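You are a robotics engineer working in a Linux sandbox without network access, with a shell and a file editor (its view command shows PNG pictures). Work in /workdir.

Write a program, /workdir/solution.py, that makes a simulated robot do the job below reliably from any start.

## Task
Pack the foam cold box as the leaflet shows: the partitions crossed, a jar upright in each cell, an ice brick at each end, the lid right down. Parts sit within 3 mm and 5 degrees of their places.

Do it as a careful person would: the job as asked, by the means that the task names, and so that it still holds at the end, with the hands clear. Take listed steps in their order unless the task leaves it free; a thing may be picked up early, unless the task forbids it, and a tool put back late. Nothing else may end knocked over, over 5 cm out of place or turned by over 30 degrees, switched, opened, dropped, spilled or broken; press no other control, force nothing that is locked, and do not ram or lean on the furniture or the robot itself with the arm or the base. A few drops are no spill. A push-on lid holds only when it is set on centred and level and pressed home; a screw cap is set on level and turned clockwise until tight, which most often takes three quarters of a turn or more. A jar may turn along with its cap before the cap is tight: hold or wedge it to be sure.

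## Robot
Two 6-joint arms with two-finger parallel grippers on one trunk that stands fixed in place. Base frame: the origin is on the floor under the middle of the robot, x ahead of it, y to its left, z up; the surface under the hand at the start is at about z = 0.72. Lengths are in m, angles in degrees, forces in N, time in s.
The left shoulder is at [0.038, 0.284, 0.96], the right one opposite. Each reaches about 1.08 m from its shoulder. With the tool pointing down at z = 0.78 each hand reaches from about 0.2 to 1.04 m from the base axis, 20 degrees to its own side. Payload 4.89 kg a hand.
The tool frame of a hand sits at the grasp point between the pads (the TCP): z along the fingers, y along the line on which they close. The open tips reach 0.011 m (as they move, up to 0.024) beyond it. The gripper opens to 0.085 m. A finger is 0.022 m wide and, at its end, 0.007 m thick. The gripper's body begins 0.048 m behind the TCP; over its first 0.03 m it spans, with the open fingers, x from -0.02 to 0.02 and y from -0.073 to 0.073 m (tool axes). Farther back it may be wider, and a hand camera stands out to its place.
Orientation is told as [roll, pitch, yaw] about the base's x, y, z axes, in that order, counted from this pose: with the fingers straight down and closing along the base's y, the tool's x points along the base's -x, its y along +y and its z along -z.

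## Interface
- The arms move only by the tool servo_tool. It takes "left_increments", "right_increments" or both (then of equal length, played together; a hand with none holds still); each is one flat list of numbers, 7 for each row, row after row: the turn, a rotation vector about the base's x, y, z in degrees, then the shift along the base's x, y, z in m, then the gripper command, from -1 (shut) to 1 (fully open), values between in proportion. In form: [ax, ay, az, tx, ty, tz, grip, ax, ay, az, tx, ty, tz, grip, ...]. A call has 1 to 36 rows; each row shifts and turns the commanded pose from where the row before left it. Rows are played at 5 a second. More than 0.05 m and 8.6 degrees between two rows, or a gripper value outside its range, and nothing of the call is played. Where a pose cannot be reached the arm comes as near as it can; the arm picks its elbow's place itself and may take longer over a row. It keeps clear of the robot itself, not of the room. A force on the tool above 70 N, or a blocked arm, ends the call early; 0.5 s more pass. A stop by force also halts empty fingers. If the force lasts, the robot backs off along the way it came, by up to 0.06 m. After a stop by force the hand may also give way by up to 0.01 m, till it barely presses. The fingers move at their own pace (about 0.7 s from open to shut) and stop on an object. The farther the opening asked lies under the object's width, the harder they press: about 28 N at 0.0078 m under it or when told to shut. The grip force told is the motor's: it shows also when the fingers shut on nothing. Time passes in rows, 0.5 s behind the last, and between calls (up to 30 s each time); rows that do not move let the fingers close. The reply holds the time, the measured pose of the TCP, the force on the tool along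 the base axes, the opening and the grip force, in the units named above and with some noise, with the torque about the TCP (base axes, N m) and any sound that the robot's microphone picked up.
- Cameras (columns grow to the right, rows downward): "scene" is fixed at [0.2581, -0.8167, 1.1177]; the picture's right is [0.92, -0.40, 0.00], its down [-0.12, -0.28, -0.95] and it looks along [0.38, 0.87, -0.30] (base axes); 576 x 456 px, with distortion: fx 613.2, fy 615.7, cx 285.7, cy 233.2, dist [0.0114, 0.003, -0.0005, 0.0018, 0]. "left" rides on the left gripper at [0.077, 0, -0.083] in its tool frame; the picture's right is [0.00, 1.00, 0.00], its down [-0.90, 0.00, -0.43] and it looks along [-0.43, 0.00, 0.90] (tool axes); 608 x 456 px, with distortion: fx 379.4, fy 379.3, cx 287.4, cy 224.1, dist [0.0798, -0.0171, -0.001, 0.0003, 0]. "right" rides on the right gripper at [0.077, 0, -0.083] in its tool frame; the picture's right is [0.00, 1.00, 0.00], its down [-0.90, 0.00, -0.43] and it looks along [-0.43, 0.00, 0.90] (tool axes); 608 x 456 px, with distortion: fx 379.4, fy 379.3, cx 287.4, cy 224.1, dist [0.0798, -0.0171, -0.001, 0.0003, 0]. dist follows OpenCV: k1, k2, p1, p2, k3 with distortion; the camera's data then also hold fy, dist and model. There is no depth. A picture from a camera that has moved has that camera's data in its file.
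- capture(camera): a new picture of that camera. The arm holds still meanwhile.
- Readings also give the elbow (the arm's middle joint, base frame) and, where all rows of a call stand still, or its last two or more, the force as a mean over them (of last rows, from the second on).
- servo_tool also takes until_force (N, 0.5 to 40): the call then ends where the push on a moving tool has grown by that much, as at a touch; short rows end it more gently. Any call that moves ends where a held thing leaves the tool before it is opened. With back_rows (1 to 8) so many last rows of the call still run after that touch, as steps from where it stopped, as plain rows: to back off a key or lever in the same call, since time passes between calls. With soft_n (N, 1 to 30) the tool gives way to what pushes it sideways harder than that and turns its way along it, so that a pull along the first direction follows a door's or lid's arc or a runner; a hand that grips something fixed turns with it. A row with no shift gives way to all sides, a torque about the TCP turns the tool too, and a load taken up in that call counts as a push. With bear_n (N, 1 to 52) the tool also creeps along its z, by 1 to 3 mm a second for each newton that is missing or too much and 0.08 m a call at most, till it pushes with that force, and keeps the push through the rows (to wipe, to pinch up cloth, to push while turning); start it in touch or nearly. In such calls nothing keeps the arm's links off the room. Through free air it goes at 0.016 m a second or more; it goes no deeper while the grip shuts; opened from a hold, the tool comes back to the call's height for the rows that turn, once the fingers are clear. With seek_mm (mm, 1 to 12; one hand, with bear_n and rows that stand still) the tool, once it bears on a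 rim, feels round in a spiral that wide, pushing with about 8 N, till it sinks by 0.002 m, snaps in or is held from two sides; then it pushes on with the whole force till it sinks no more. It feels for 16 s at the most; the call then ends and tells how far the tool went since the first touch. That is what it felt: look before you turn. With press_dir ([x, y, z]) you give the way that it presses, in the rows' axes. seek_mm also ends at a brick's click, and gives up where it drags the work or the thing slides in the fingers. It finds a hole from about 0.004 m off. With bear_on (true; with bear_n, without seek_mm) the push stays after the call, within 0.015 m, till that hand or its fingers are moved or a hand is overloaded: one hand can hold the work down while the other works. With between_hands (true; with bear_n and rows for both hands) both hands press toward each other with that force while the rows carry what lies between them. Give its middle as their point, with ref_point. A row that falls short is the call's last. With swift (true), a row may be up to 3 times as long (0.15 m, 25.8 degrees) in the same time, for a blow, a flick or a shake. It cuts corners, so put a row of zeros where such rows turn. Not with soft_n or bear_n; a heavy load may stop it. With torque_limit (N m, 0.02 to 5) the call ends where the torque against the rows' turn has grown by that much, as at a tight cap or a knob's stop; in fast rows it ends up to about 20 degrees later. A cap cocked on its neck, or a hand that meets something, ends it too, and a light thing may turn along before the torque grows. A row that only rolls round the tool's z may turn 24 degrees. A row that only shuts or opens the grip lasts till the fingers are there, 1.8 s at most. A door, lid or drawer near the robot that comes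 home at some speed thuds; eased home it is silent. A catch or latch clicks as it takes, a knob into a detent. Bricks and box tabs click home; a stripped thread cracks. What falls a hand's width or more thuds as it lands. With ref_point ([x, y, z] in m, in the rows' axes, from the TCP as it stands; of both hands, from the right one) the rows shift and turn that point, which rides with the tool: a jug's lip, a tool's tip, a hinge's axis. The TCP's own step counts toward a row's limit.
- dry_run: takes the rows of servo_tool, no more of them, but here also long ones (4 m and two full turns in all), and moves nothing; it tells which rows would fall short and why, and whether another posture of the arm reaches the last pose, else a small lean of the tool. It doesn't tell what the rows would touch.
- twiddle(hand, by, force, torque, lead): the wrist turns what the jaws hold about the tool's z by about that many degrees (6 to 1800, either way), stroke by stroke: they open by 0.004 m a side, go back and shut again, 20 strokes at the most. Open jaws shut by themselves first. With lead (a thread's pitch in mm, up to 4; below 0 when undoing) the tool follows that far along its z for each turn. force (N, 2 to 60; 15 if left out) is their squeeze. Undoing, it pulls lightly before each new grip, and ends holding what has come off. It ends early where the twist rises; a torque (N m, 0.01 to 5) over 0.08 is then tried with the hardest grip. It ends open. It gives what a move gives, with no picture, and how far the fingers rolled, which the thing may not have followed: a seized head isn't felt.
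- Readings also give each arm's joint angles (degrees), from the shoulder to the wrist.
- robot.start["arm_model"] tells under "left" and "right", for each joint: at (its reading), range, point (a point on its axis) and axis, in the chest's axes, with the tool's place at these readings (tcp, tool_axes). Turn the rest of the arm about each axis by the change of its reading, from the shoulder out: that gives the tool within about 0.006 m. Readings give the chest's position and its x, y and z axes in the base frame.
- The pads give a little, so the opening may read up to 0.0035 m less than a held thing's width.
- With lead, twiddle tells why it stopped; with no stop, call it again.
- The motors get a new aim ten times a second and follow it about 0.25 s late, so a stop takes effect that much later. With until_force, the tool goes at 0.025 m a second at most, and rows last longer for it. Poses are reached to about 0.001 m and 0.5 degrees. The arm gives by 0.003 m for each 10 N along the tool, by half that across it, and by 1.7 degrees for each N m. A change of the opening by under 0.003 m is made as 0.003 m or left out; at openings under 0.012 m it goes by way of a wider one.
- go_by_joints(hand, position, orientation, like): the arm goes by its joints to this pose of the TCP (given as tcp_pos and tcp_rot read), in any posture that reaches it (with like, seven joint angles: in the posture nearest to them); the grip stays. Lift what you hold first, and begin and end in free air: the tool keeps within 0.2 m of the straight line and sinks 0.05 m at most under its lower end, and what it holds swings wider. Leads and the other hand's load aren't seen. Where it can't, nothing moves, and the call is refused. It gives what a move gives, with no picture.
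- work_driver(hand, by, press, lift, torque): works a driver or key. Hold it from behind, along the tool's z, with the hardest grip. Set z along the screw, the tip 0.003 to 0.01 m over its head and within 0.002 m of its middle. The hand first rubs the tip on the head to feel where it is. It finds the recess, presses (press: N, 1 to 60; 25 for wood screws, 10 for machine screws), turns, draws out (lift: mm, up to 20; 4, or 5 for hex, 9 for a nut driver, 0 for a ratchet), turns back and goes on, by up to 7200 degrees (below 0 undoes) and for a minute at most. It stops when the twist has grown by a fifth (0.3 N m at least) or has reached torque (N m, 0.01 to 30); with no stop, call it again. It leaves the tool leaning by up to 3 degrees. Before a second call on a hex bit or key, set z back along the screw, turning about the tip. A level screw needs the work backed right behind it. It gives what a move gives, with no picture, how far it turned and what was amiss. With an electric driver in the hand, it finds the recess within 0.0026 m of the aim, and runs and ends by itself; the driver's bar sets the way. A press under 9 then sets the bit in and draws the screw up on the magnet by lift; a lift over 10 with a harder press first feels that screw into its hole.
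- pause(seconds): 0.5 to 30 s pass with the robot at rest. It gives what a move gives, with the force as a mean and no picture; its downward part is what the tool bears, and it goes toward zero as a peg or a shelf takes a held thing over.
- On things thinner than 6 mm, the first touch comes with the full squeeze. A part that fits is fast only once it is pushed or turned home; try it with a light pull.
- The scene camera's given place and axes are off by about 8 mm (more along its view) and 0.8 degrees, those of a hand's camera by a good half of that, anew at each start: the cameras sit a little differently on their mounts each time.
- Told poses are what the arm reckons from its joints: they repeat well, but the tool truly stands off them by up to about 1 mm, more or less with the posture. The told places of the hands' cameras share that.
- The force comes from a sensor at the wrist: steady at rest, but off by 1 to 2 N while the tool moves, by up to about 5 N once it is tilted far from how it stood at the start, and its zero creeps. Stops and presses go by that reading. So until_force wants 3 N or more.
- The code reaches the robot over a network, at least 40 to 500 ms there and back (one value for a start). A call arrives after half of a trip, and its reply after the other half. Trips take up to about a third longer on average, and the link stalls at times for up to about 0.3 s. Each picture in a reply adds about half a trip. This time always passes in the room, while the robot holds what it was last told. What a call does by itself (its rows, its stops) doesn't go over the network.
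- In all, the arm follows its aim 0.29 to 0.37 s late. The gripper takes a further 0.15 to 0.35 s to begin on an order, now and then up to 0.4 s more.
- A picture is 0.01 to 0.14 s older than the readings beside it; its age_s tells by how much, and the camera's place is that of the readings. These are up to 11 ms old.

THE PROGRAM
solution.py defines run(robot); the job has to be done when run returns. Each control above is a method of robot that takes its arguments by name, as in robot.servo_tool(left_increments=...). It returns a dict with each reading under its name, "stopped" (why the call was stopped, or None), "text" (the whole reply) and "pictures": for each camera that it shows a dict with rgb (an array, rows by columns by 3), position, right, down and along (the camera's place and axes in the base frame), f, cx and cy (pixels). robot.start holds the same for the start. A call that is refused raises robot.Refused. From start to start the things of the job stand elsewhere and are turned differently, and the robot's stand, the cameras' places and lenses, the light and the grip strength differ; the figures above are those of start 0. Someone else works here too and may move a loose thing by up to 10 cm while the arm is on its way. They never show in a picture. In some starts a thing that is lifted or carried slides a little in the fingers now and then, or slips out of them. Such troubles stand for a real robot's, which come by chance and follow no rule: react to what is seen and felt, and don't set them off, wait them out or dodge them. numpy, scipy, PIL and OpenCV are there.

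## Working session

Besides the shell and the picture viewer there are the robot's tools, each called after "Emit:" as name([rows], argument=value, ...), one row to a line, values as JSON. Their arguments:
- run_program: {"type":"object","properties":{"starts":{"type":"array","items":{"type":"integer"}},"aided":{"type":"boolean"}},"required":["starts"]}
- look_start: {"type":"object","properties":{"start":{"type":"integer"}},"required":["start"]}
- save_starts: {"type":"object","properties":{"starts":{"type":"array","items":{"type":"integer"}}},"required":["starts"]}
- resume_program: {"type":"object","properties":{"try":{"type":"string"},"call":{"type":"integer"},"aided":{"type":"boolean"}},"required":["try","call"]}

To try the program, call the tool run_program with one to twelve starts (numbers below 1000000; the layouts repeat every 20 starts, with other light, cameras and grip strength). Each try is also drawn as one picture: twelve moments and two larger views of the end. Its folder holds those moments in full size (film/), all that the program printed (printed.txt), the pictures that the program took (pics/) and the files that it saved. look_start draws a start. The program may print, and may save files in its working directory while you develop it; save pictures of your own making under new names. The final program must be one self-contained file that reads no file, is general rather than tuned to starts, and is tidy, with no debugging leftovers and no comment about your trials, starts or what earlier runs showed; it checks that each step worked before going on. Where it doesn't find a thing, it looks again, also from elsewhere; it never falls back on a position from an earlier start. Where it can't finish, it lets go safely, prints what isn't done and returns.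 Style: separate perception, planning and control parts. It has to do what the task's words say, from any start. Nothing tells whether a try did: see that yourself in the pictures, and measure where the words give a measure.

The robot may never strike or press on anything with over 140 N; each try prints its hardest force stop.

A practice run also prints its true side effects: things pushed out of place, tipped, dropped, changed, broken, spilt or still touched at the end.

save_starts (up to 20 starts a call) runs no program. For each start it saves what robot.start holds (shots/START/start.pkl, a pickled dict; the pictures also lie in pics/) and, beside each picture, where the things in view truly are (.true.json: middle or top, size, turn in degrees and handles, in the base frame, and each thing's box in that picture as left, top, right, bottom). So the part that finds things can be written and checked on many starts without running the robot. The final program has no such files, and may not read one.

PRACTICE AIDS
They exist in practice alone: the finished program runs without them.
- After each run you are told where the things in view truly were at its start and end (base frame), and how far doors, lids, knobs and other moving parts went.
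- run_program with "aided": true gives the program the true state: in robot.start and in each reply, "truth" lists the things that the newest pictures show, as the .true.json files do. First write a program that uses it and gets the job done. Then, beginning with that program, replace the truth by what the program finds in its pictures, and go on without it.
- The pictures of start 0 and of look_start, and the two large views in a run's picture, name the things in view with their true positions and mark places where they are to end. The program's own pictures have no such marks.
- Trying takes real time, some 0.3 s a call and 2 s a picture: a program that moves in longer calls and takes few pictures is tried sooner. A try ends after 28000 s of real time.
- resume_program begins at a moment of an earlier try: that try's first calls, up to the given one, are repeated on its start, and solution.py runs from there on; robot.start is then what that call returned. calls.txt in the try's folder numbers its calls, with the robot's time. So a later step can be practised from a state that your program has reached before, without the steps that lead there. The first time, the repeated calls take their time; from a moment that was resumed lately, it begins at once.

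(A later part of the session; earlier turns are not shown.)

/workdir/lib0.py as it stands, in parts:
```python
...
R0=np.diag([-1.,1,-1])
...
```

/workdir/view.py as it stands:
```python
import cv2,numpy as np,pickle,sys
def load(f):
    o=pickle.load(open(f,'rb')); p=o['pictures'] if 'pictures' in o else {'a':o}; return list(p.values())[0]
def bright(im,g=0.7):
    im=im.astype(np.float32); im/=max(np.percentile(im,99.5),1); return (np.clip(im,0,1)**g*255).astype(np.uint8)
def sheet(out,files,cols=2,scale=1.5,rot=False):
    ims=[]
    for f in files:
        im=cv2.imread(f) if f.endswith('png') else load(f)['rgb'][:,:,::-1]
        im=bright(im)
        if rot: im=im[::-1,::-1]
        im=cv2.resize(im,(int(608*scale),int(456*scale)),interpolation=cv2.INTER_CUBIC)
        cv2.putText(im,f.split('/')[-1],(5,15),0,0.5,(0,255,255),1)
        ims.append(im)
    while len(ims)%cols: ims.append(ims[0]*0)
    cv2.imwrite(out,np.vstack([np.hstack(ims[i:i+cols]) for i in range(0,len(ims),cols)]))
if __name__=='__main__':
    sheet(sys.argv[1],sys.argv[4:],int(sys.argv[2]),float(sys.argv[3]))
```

View /workdir/tmp/a.png

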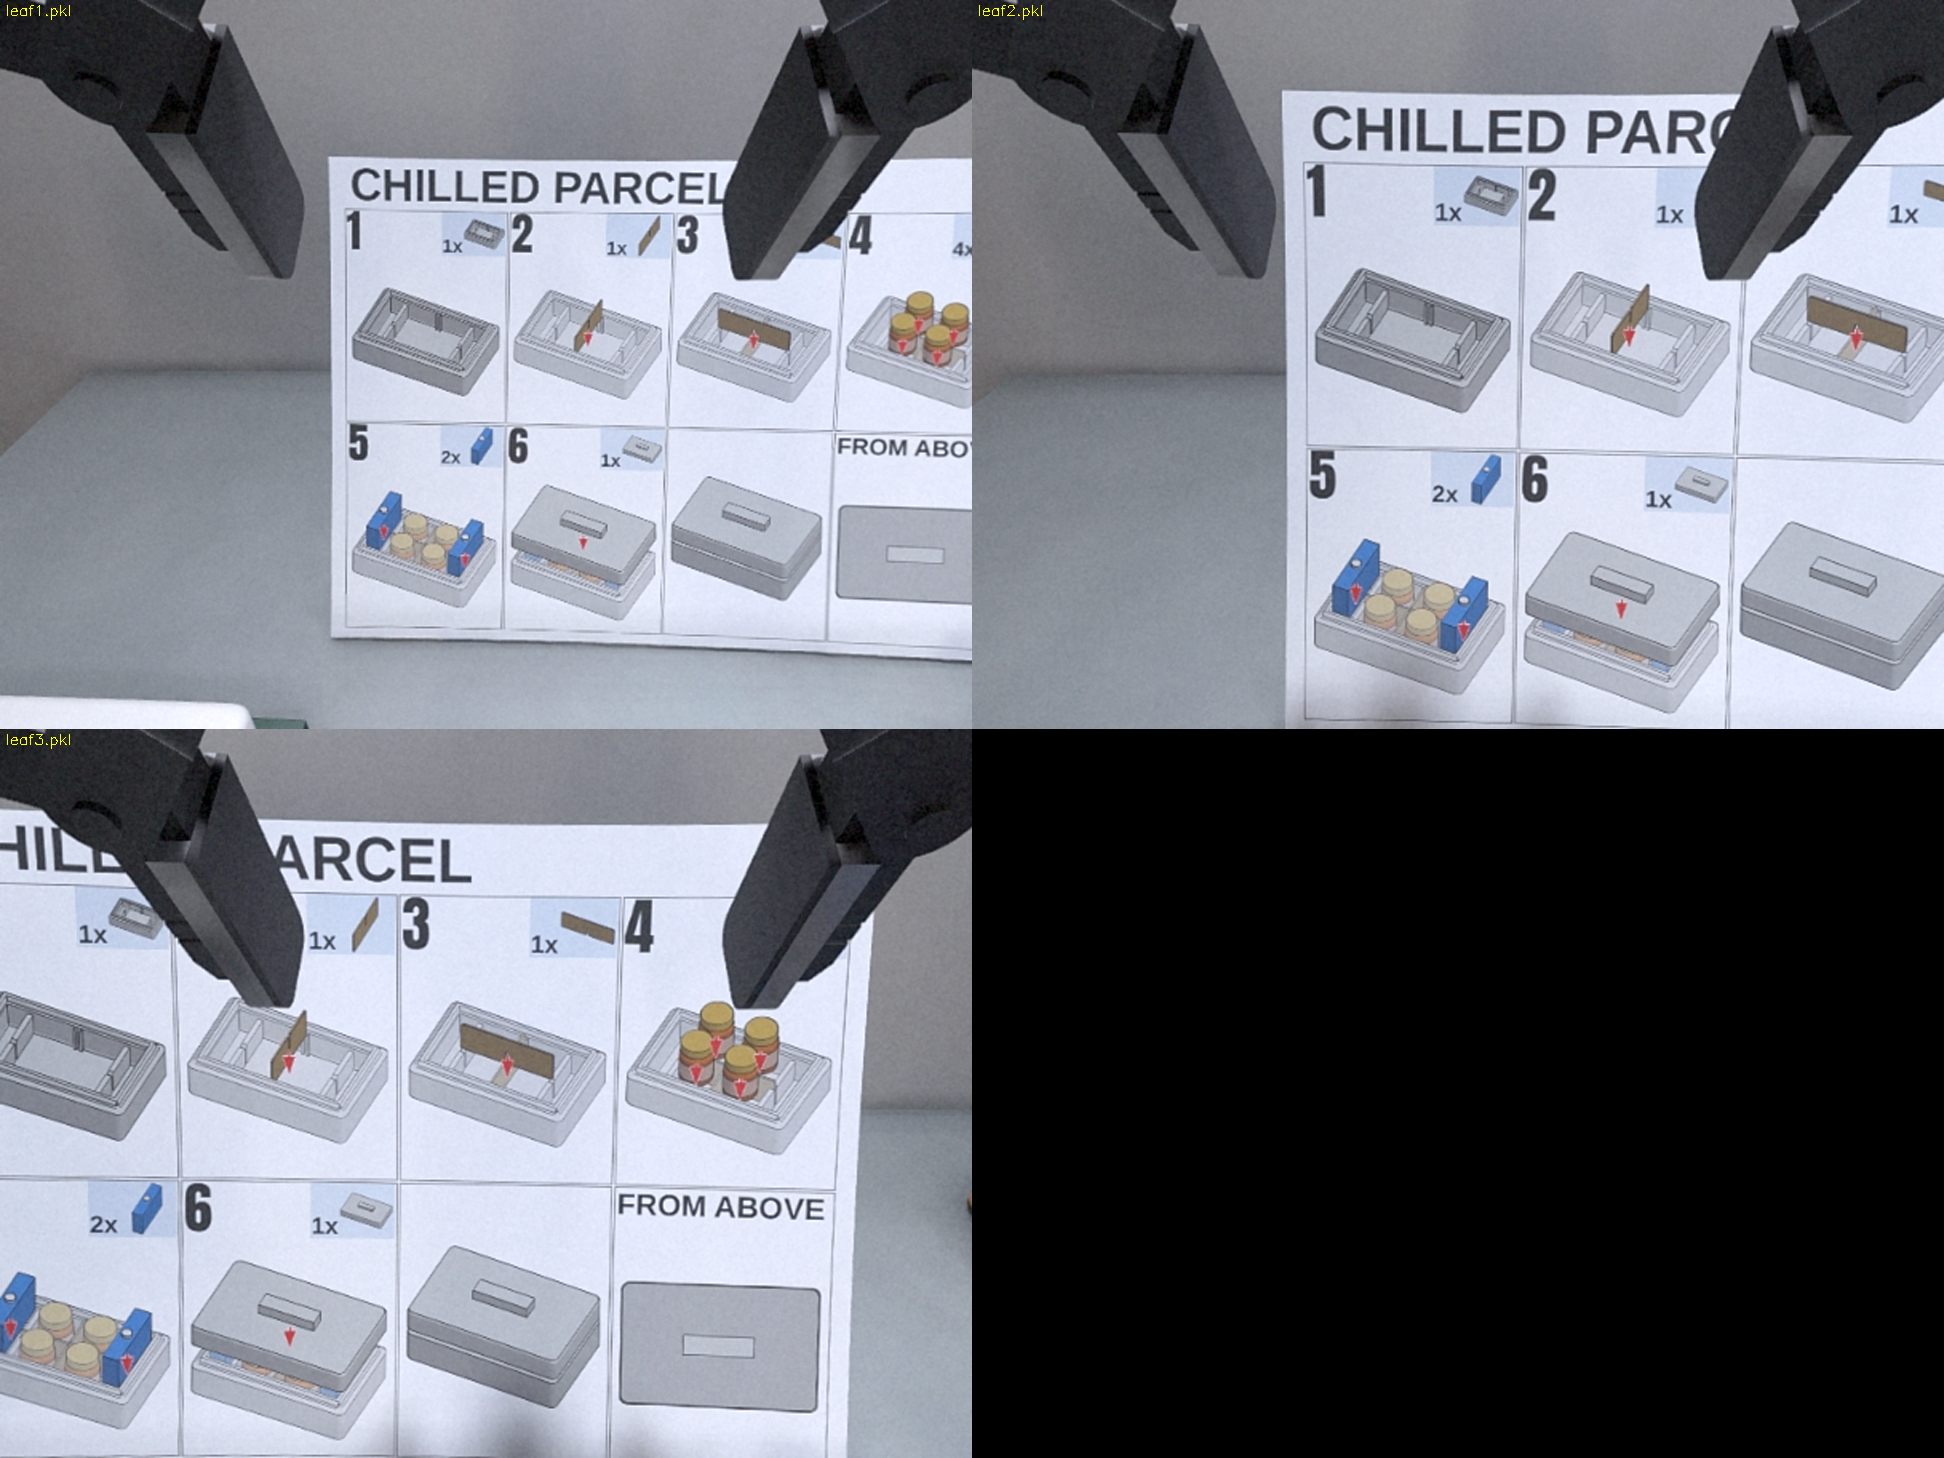

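View /workdir/tmp/b.png

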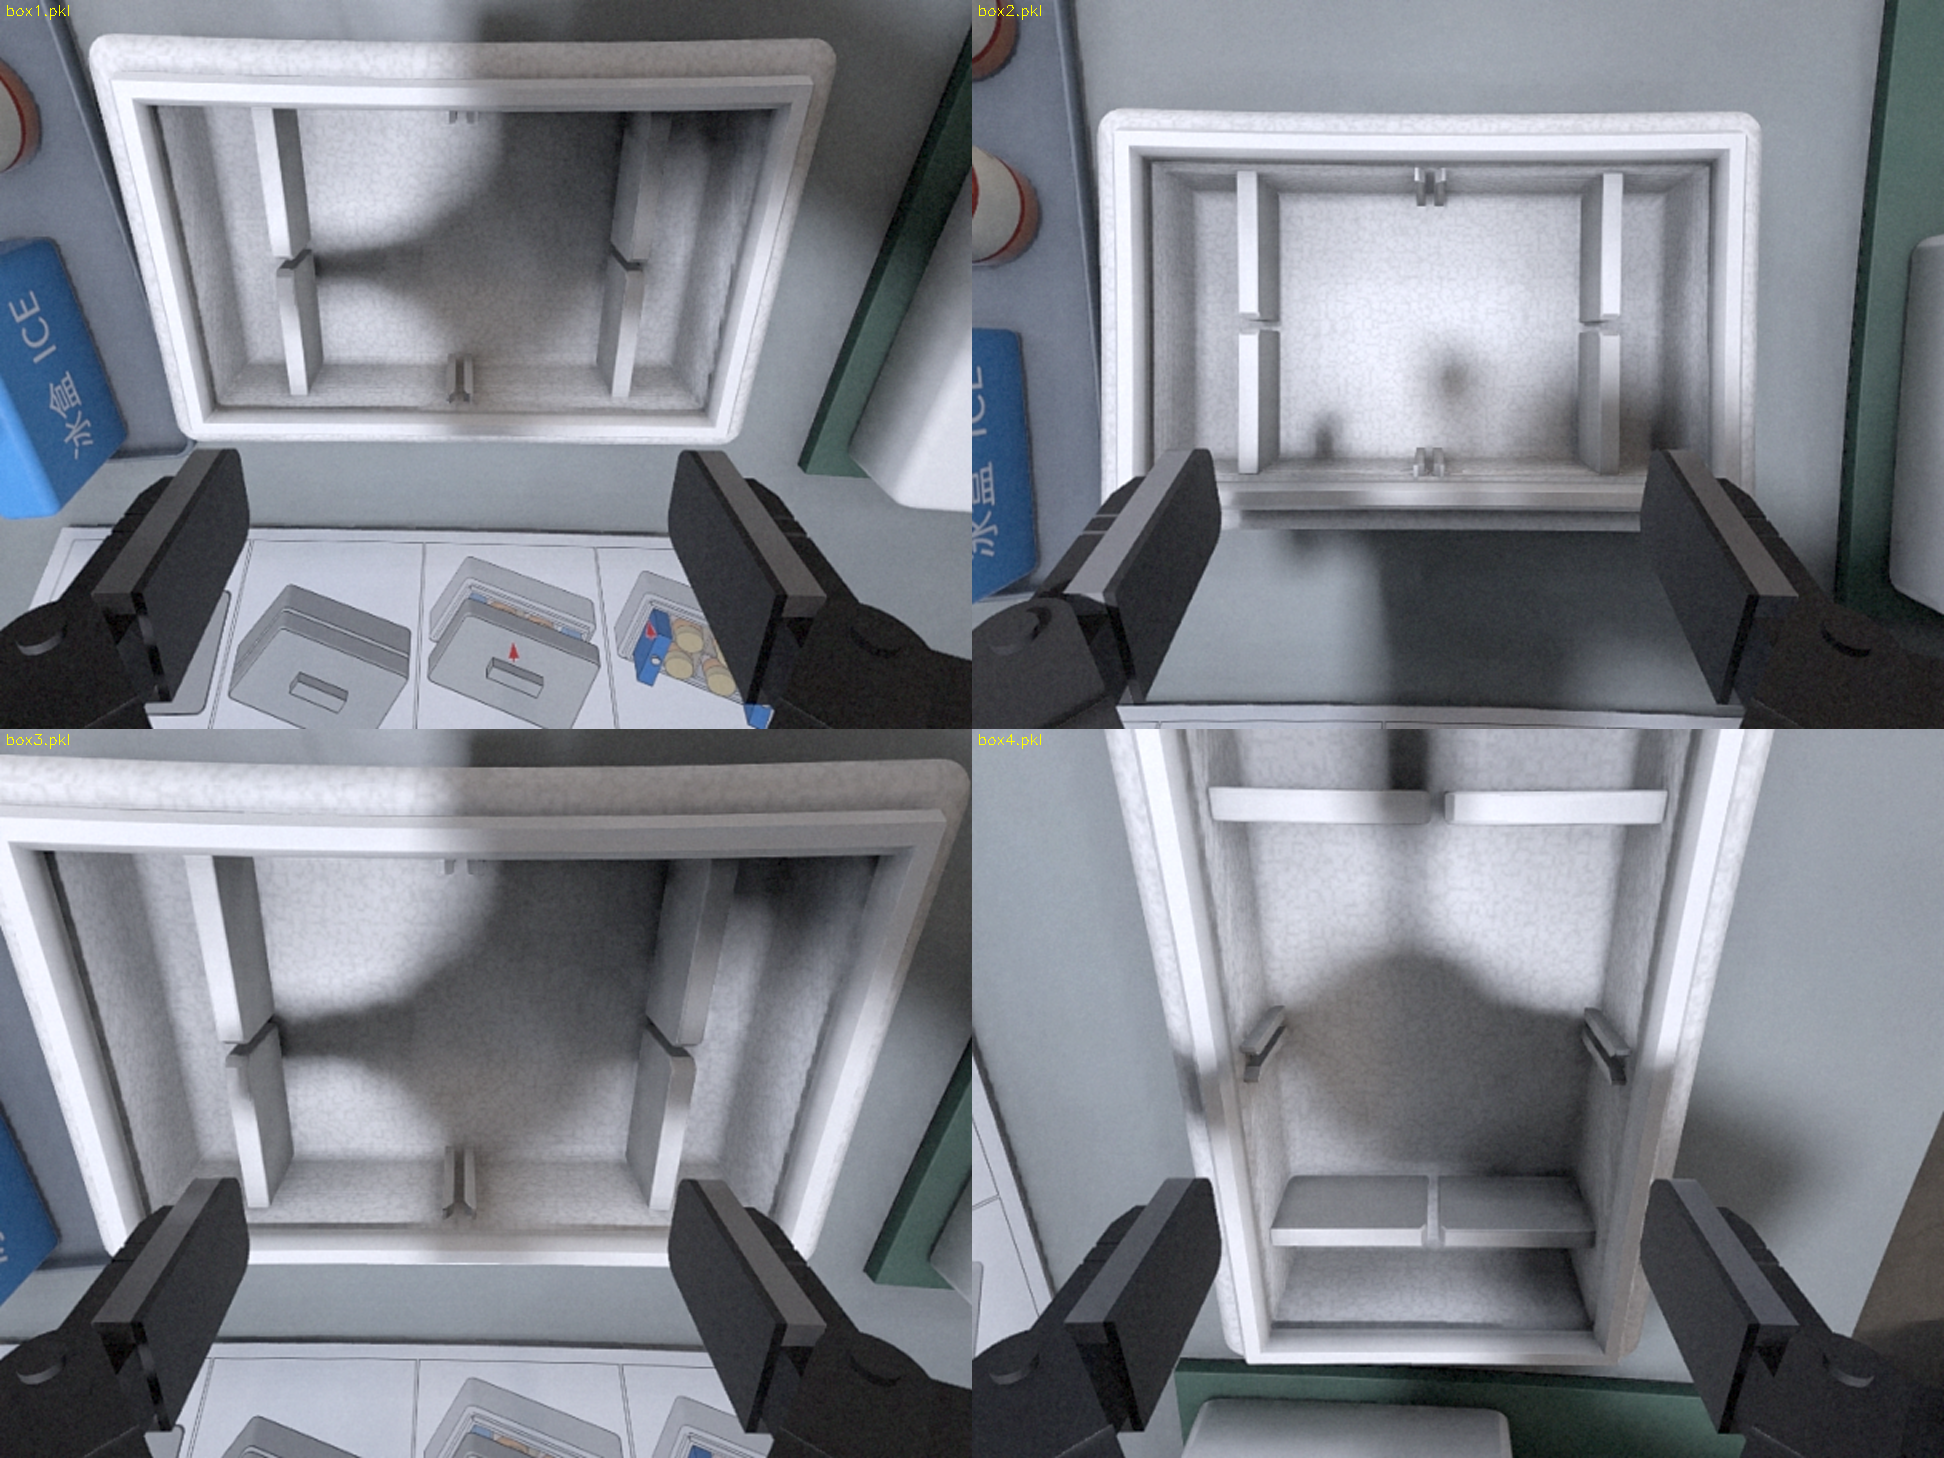

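View /workdir/tmp/c.png

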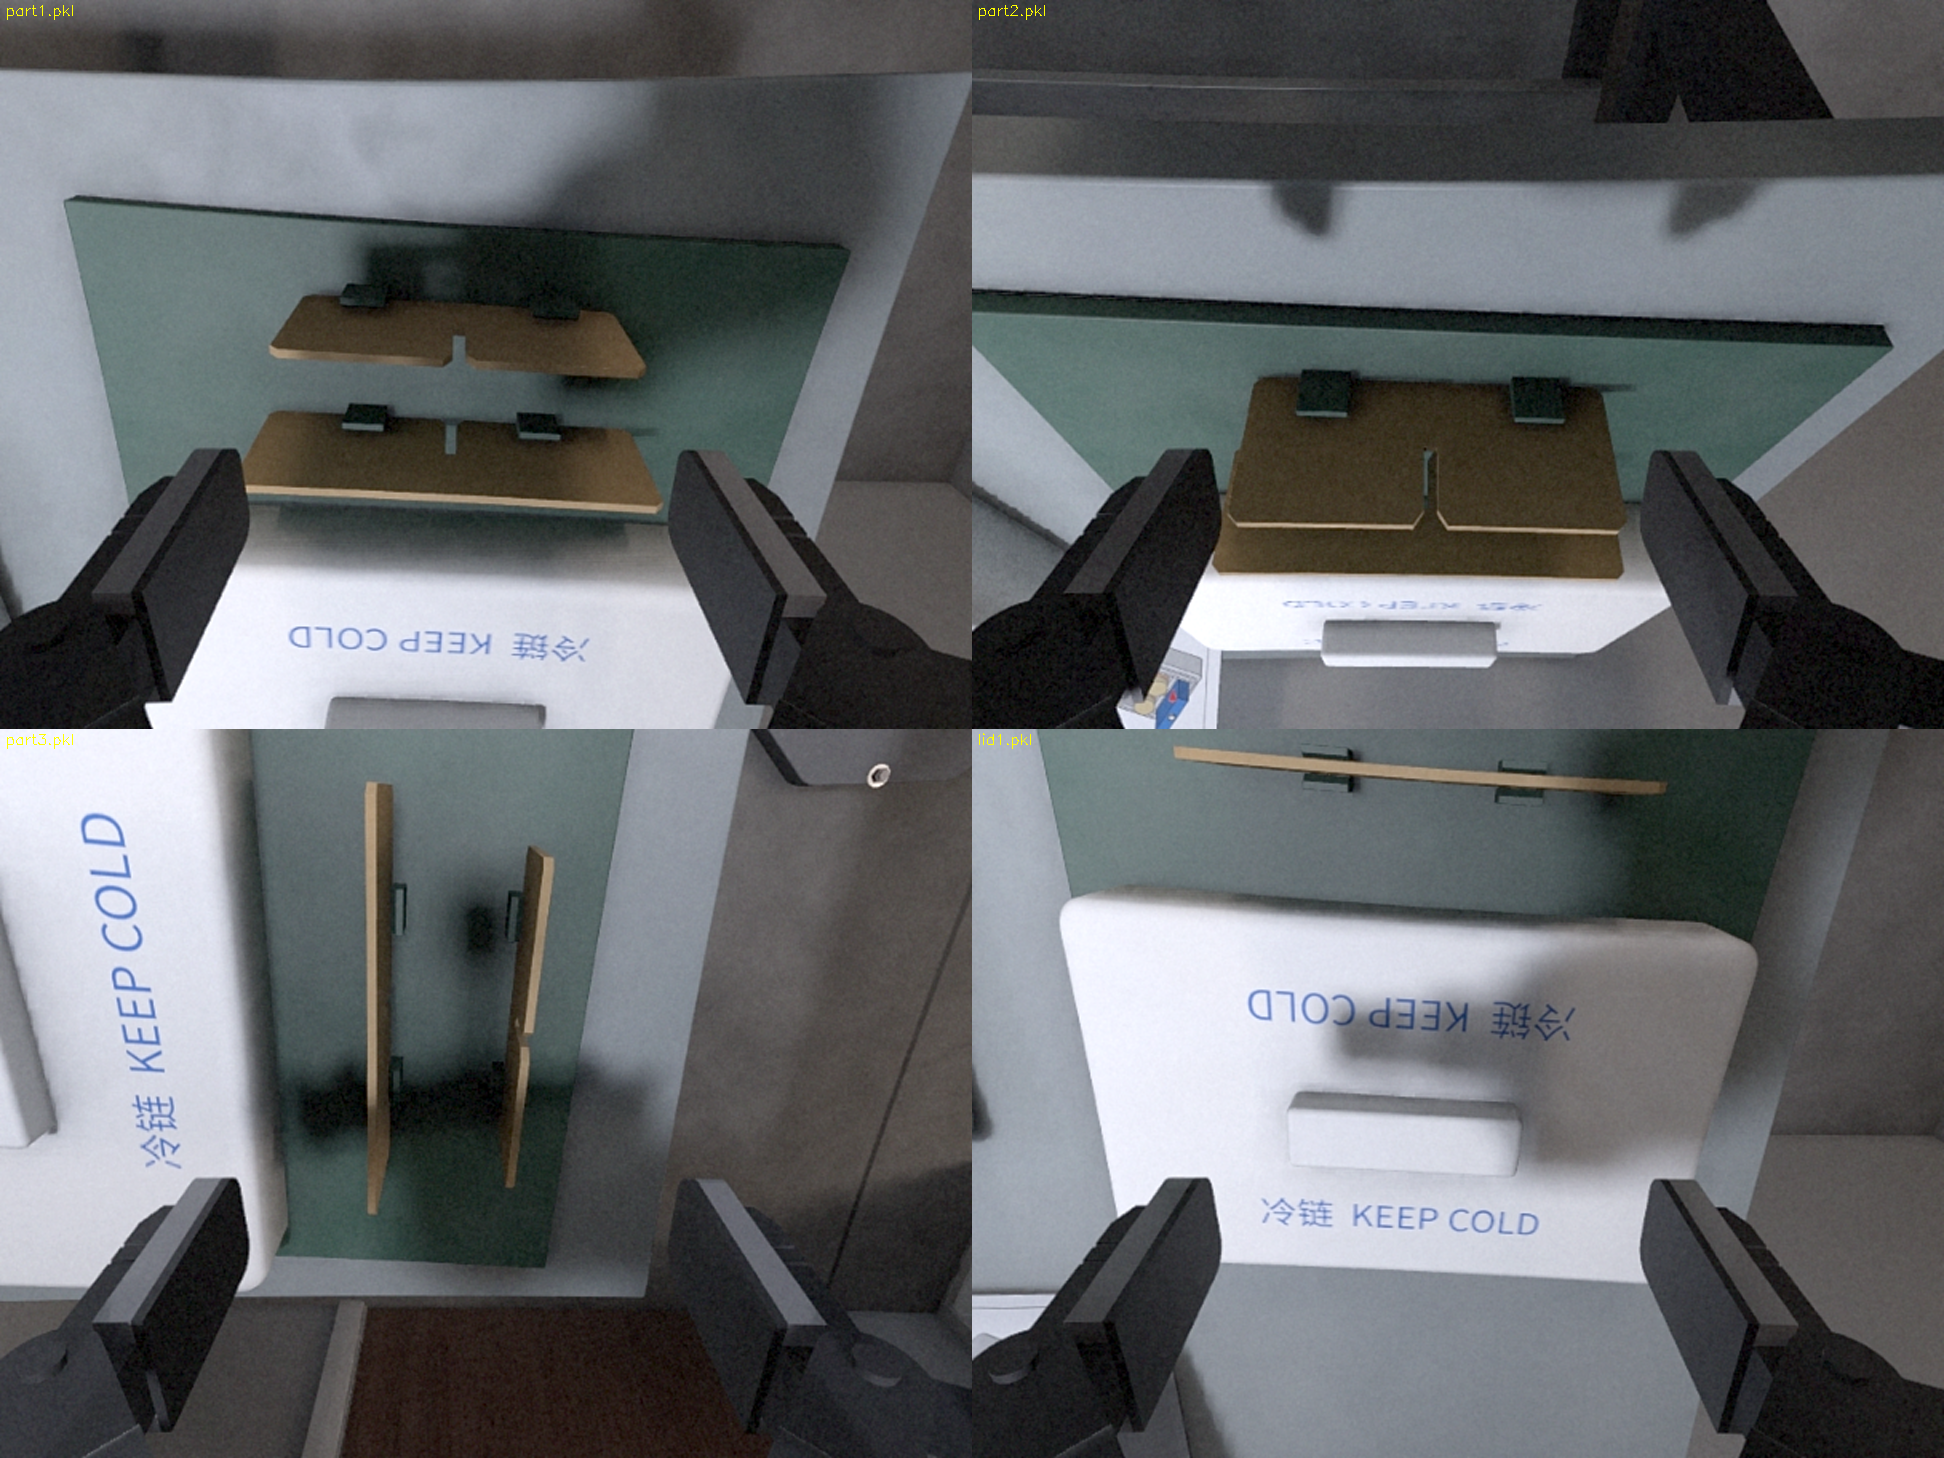

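View /workdir/tmp/d.png

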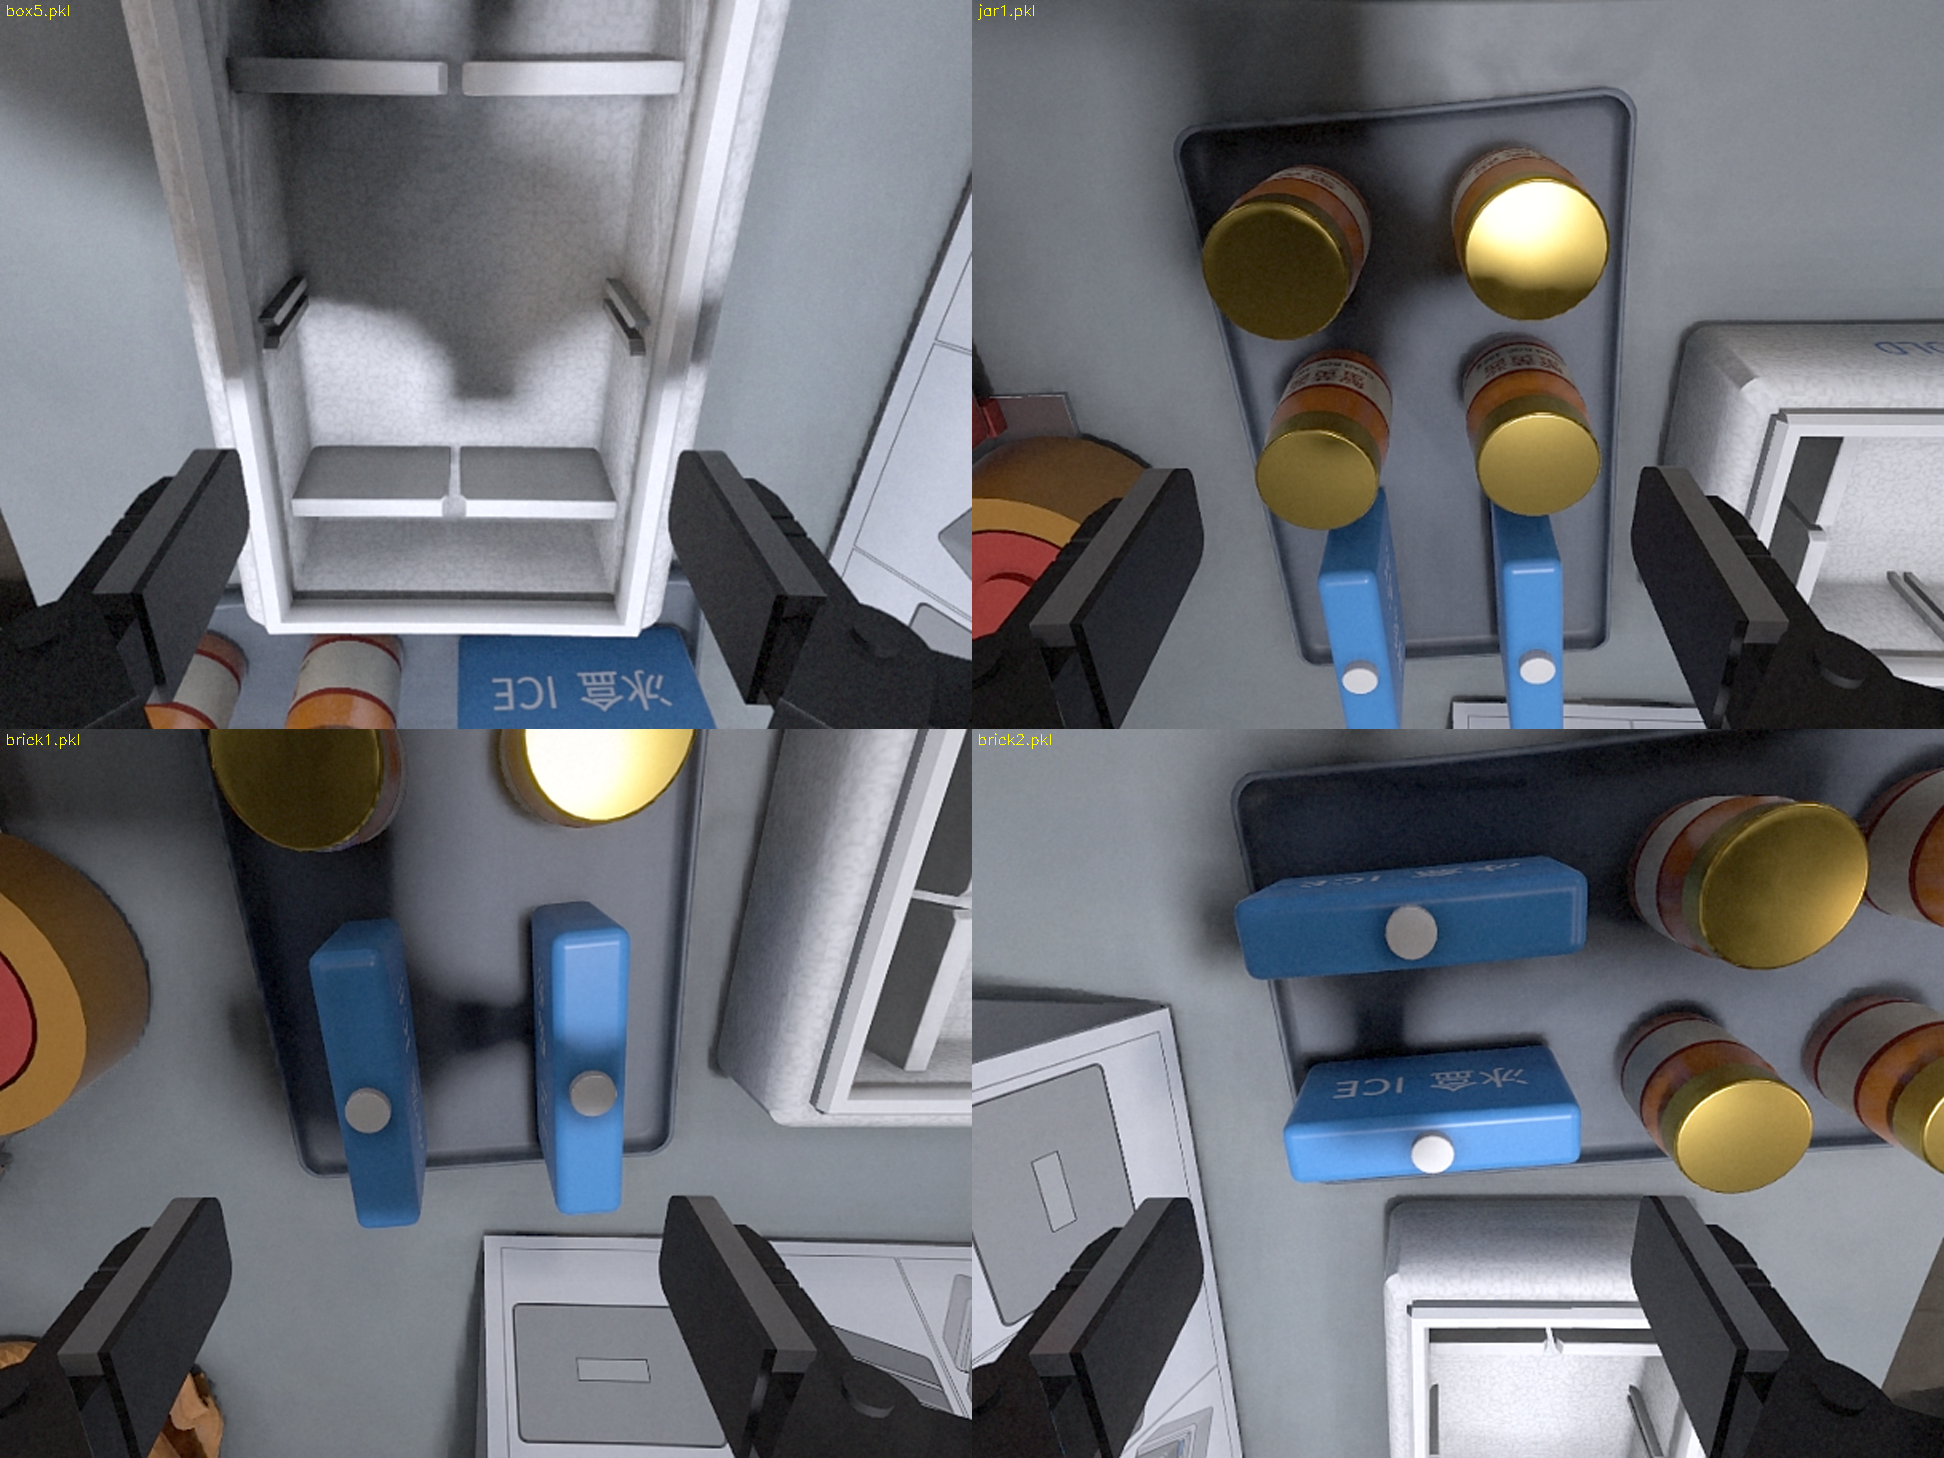

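```bash
cd /workdir; cat > geo0.py <<'E'
import numpy as np, cv2, pickle
from scipy.spatial.transform import Rotation as Rot
from view import load, bright
class Cam:
    def __init__(s,p,d=np.zeros(6)):
        s.pic=p; s.rgb=p['rgb']
        R=np.array([p['right'],p['down'],p['along']],float).T
        u,_,vt=np.linalg.svd(R); s.R0=u@vt; s.c0=np.array(p['position'],float)
        s.set(d)
    def set(s,d):
        s.R=s.R0@Rot.from_rotvec(d[3:]).as_matrix(); s.c=s.c0+s.R0@d[:3]; return s
    def proj(s,P):
        p=s.pic; q=(np.asarray(P,float)-s.c)@s.R; x=q[...,0]/q[...,2]; y=q[...,1]/q[...,2]
        k1,k2,p1,p2,k3=p['dist']; r2=x*x+y*y; k=1+r2*(k1+r2*(k2+r2*k3))
        return np.stack([p['f']*(x*k+2*p1*x*y+p2*(r2+2*x*x))+p['cx'],p['fy']*(y*k+p1*(r2+2*y*y)+2*p2*x*y)+p['cy']],-1)
    def ray(s,uv):
        p=s.pic;K=np.array([[p['f'],0,p['cx']],[0,p['fy'],p['cy']],[0,0,1]])
        n=cv2.undistortPointsIter(np.asarray(uv,float).reshape(-1,1,2),K,np.array(p['dist']),None,None,(3,50,1e-9)).reshape(-1,2)
        return np.c_[n,np.ones(len(n))]@s.R.T
    def hit(s,uv,z):
        r=s.ray(uv); return s.c+r*((z-s.c[2])/r[:,2])[:,None]
def zoom(im,x0,y0,x1,y1,k,grid=10):
    c=bright(im[y0:y1,x0:x1,::-1]); c=cv2.resize(c,None,fx=k,fy=k,interpolation=cv2.INTER_CUBIC)
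    for x in range((x0//grid+1)*grid,x1,grid):
        X=int((x-x0+.5)*k); cv2.line(c,(X,0),(X,6),(0,0,255)); cv2.putText(c,str(x),(X-10,18),0,0.35,(0,0,255))
    for y in range((y0//grid+1)*grid,y1,grid):
        Y=int((y-y0+.5)*k); cv2.line(c,(0,Y),(6,Y),(0,0,255)); cv2.putText(c,str(y),(8,Y+4),0,0.35,(0,0,255))
    return c
E
python3 -c "
from geo0 import *
d='runs/002_start0/'
a=zoom(load(d+'box2.pkl')['rgb'],70,60,200,220,6)
b=zoom(load(d+'box4.pkl')['rgb'],140,160,320,320,6)
cv2.imwrite('tmp/a.png',np.hstack([a,b]))
a=zoom(load(d+'box4.pkl')['rgb'],140,270,320,410,6)
b=zoom(load(d+'jar1.pkl')['rgb'],420,190,570,330,6)
cv2.imwrite('tmp/b.png',np.hstack([a,b]))
"
```

```text
(no output)
```

View /workdir/tmp/a.png

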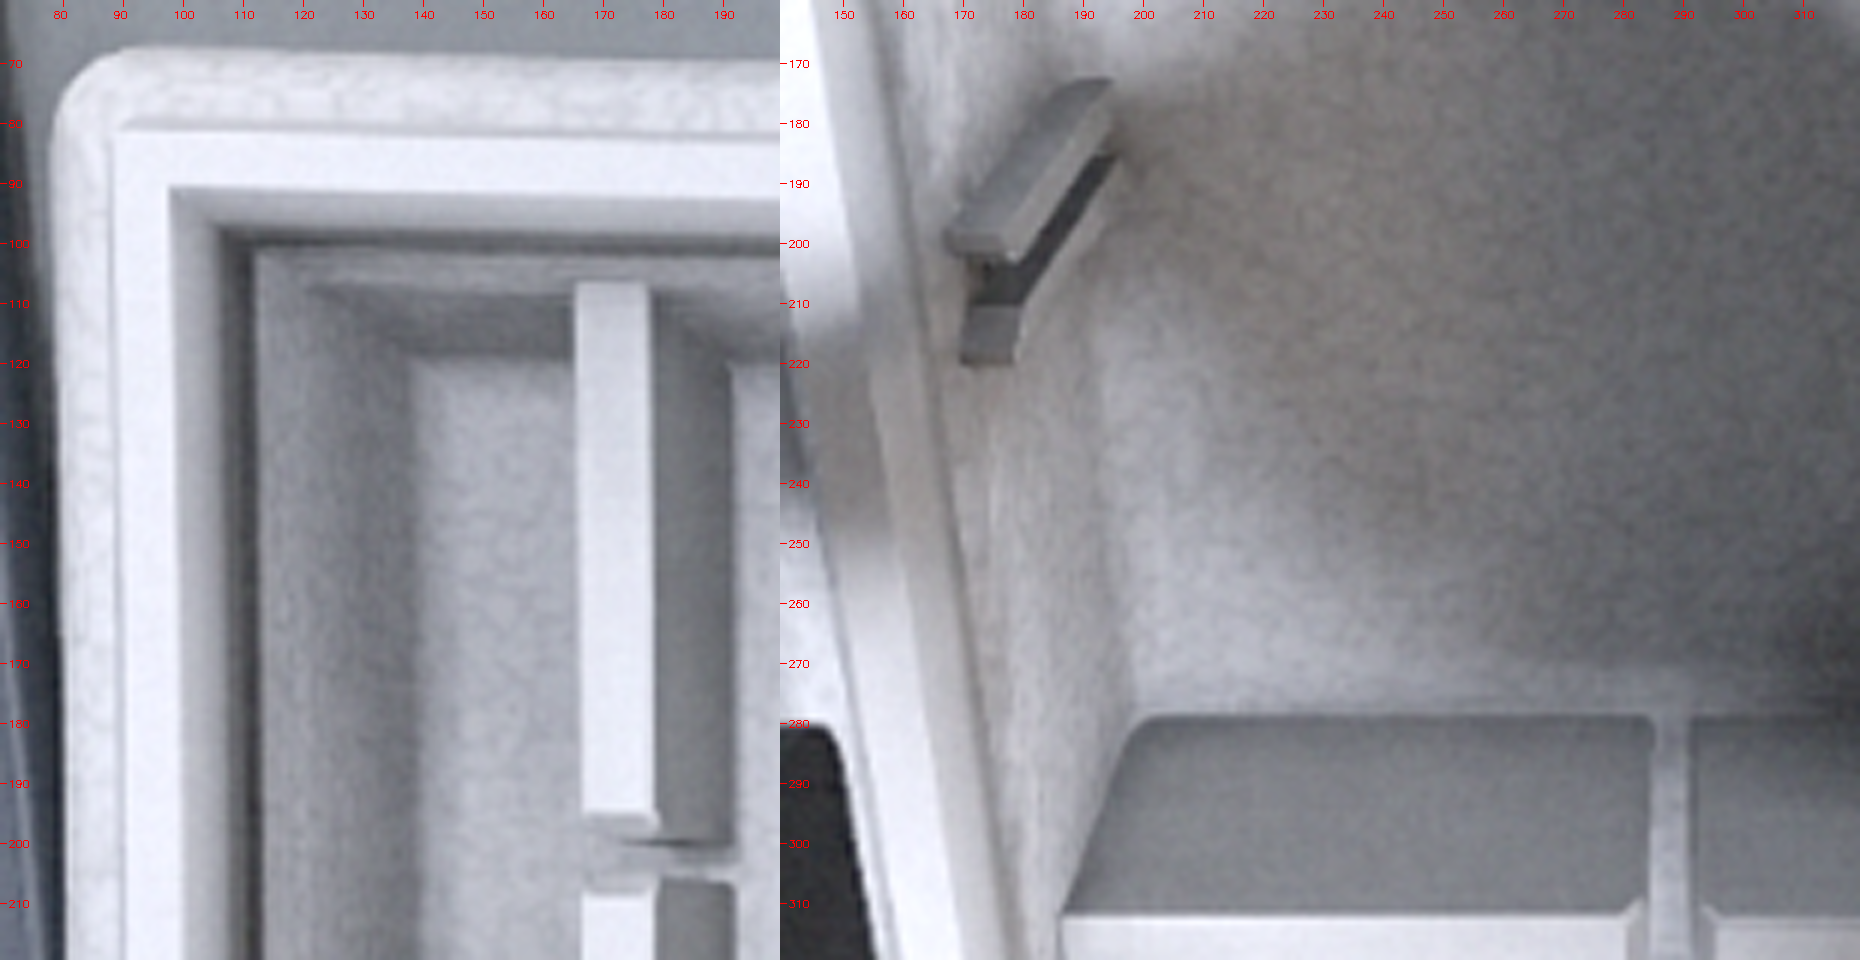

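View /workdir/tmp/b.png

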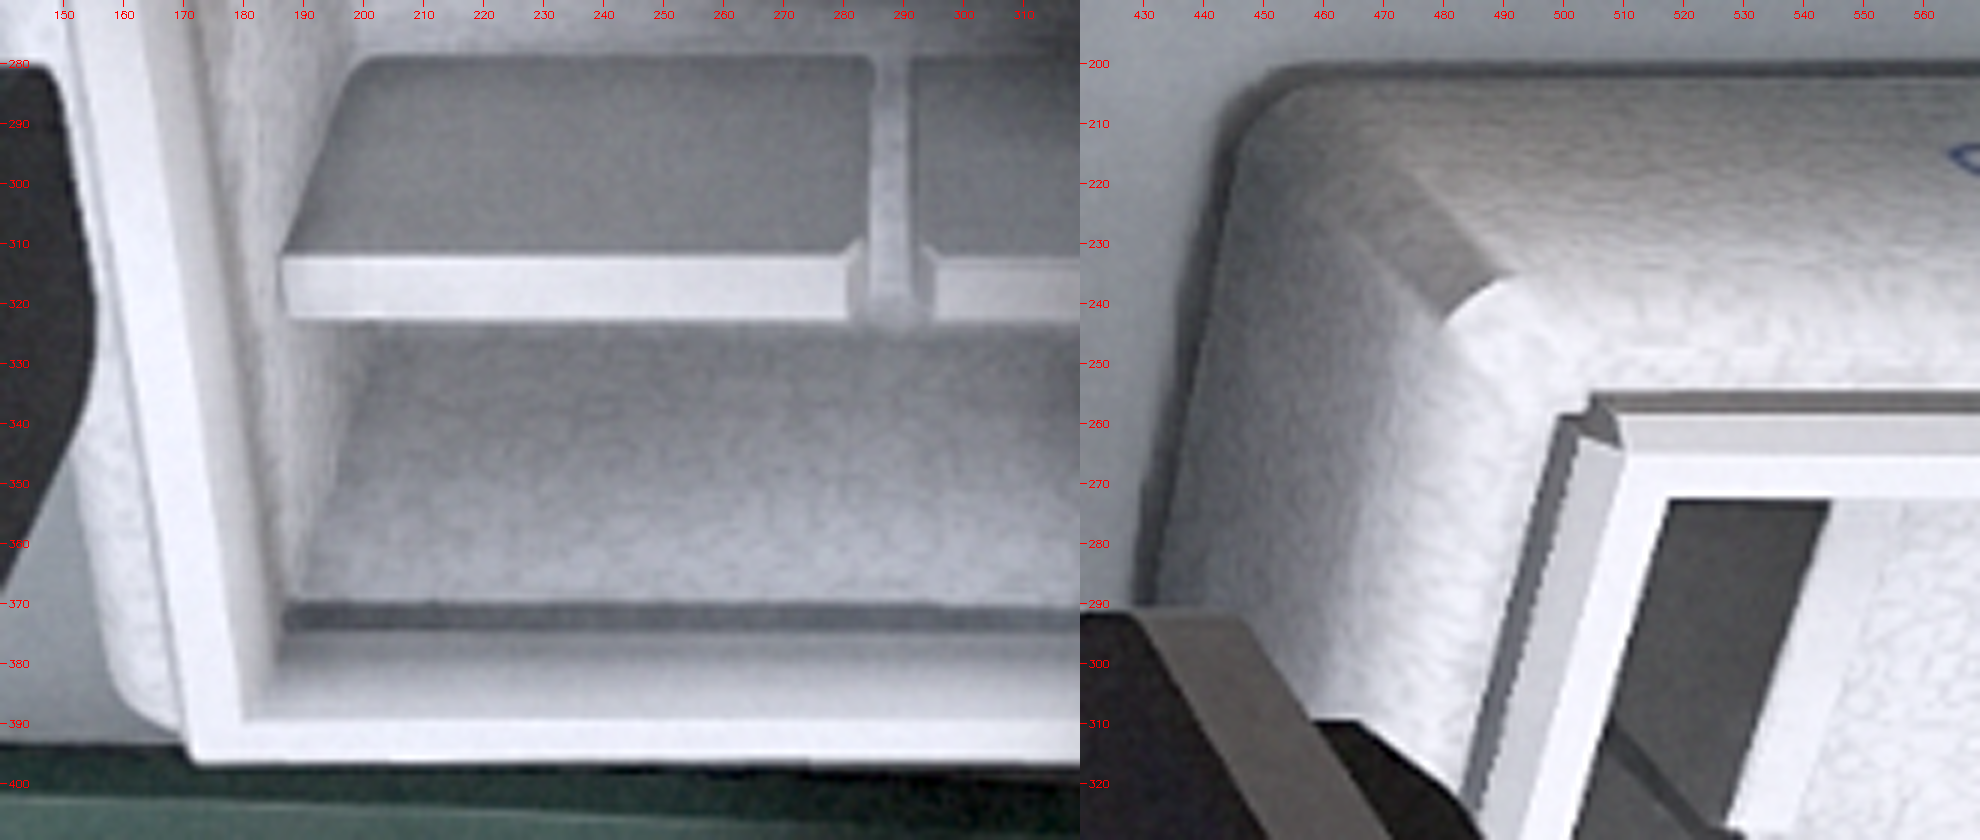

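```bash
cd /workdir; cat > m1.py <<'E'
from geo0 import *
from scipy.optimize import least_squares
d='runs/002_start0/'
C={k:Cam(load(d+k+'.pkl')) for k in ['box1','box2','box3','box4','box5']}
# box frame: u along long axis (= base y here), v across (= base x)
def px(x,y,ox,oy): return ((x-ox+.5)/1.6-.5,(y-oy+.5)/1.6-.5)
obs=[] # (view, name, sx, sy, uv)
A=lambda v,n,sx,sy,x,y,ox=0,oy=0: obs.append((v,n,sx,sy,px(x,y,ox,oy)))
A('box1','lip',-1,-1,133,99);A('box1','lip',-1,1,793,101);A('box1','lip',1,1,712,428);A('box1','lip',1,-1,204,423)
A('box2','lip',-1,-1,1129,146,972);A('box2','lip',-1,1,1731,149,972)
A('box3','lip',-1,-1,6,842,0,729);A('box3','lip',-1,1,919,846,0,729)
A('box4','lip',1,1,1260,1351,972,729);A('box4','lip',-1,1,1607,1353,972,729)
A('box5','lip',-1,-1,279,621);A('box5','lip',1,-1,627,625)
A('box2','wo',-1,-1,1237,171,972);A('box2','wi',-1,-1,1256,171,972);A('box2','wo',1,-1,1238,472,972);A('box2','wi',1,-1,1257,472,972)
A('box2','wo',-1,1,1622,174,972);A('box2','wi',-1,1,1603,174,972)
A('box1','wo',1,-1,290,394);A('box1','wi',1,-1,307,394);A('box1','wo',1,1,629,396);A('box1','wi',1,1,612,396)
A('box4','wi',1,1,1270,1228,972,729);A('box4','wo',1,1,1271,1245,972,729)
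A('box4','wo',1,-1,1209,787,972,729);A('box4','wi',1,-1,1213,820,972,729);A('box4','wo',-1,-1,1666,789,972,729);A('box4','wi',-1,-1,1662,822,972,729)
A('box5','wi',-1,-1,292,498);A('box5','wo',-1,-1,293,515);A('box5','wi',1,-1,616,501);A('box5','wo',1,-1,615,518)
A('box5','wo',1,1,683,62);A('box5','wi',1,1,679,94)
names=['lip','wo','wi']
def res(x):
    r=[]
    for v,n,sx,sy,uv in obs:
        i=names.index(n); a,b,z=x[9+3*i:12+3*i]
        c,s=np.cos(x[8]),np.sin(x[8]); X,Y=sx*a,sy*b
        r+=list(C[v].set(x[:6]).proj([x[6]+c*X-s*Y,x[7]+s*X+c*Y,z])-uv)
    return np.r_[r,x[:3]/0.01,x[3:6]/0.02]
x0=np.r_[np.zeros(6),.659,-.045,0,.065,.11,.79,.06,.078,.77,.06,.07,.77]
o=least_squares(res,x0,loss='soft_l1',x_scale=0.001)
np.set_printoptions(suppress=True,precision=4,linewidth=150)
print(o.x[:3]*1000,np.degrees(o.x[3:6]),o.x[6:9],o.x[9:].reshape(-1,3)); print(res(o.x))
np.save('tmp/dL0.npy',o.x[:6])
E
python3 m1.py
```

```text
[-0.899   1.9923 -3.8736] [-0.5799  0.2076 -0.5918] [ 0.6587 -0.0452  0.004 ] [[0.0621 0.1064 0.7896]
 [0.0593 0.0757 0.7688]
 [0.0595 0.0682 0.7685]]
[-0.9432 -1.3435 -0.2391  0.2078  1.7862 -0.2242  0.3134  0.1567  0.1553 -0.7542 -0.7822 -0.5532  0.1672 -0.5087 -1.9382 -0.0624 -0.1324  0.5315
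 -1.2515  0.7726  0.8915  0.486  -1.2746  0.094  -0.1674  0.4597  0.1875  0.4724  0.4077  0.3343  0.5674  0.5248  0.5295 -0.1208  0.2346 -0.2388
  0.7052 -0.3344  0.7122 -0.2069 -0.2794  0.1932 -0.326   0.1412  0.5202  0.0637  1.4325 -0.1144 -0.6559 -0.185  -0.3003 -0.5702  0.4443  0.5043
 -0.3113  0.08   -0.1247  0.2467  0.838   0.0442 -0.0426  0.2653 -1.0831  0.0447  0.6659 -0.1716  0.073  -0.0085 -0.0899  0.1992 -0.3874 -0.5061
  0.1811 -0.5165]
```

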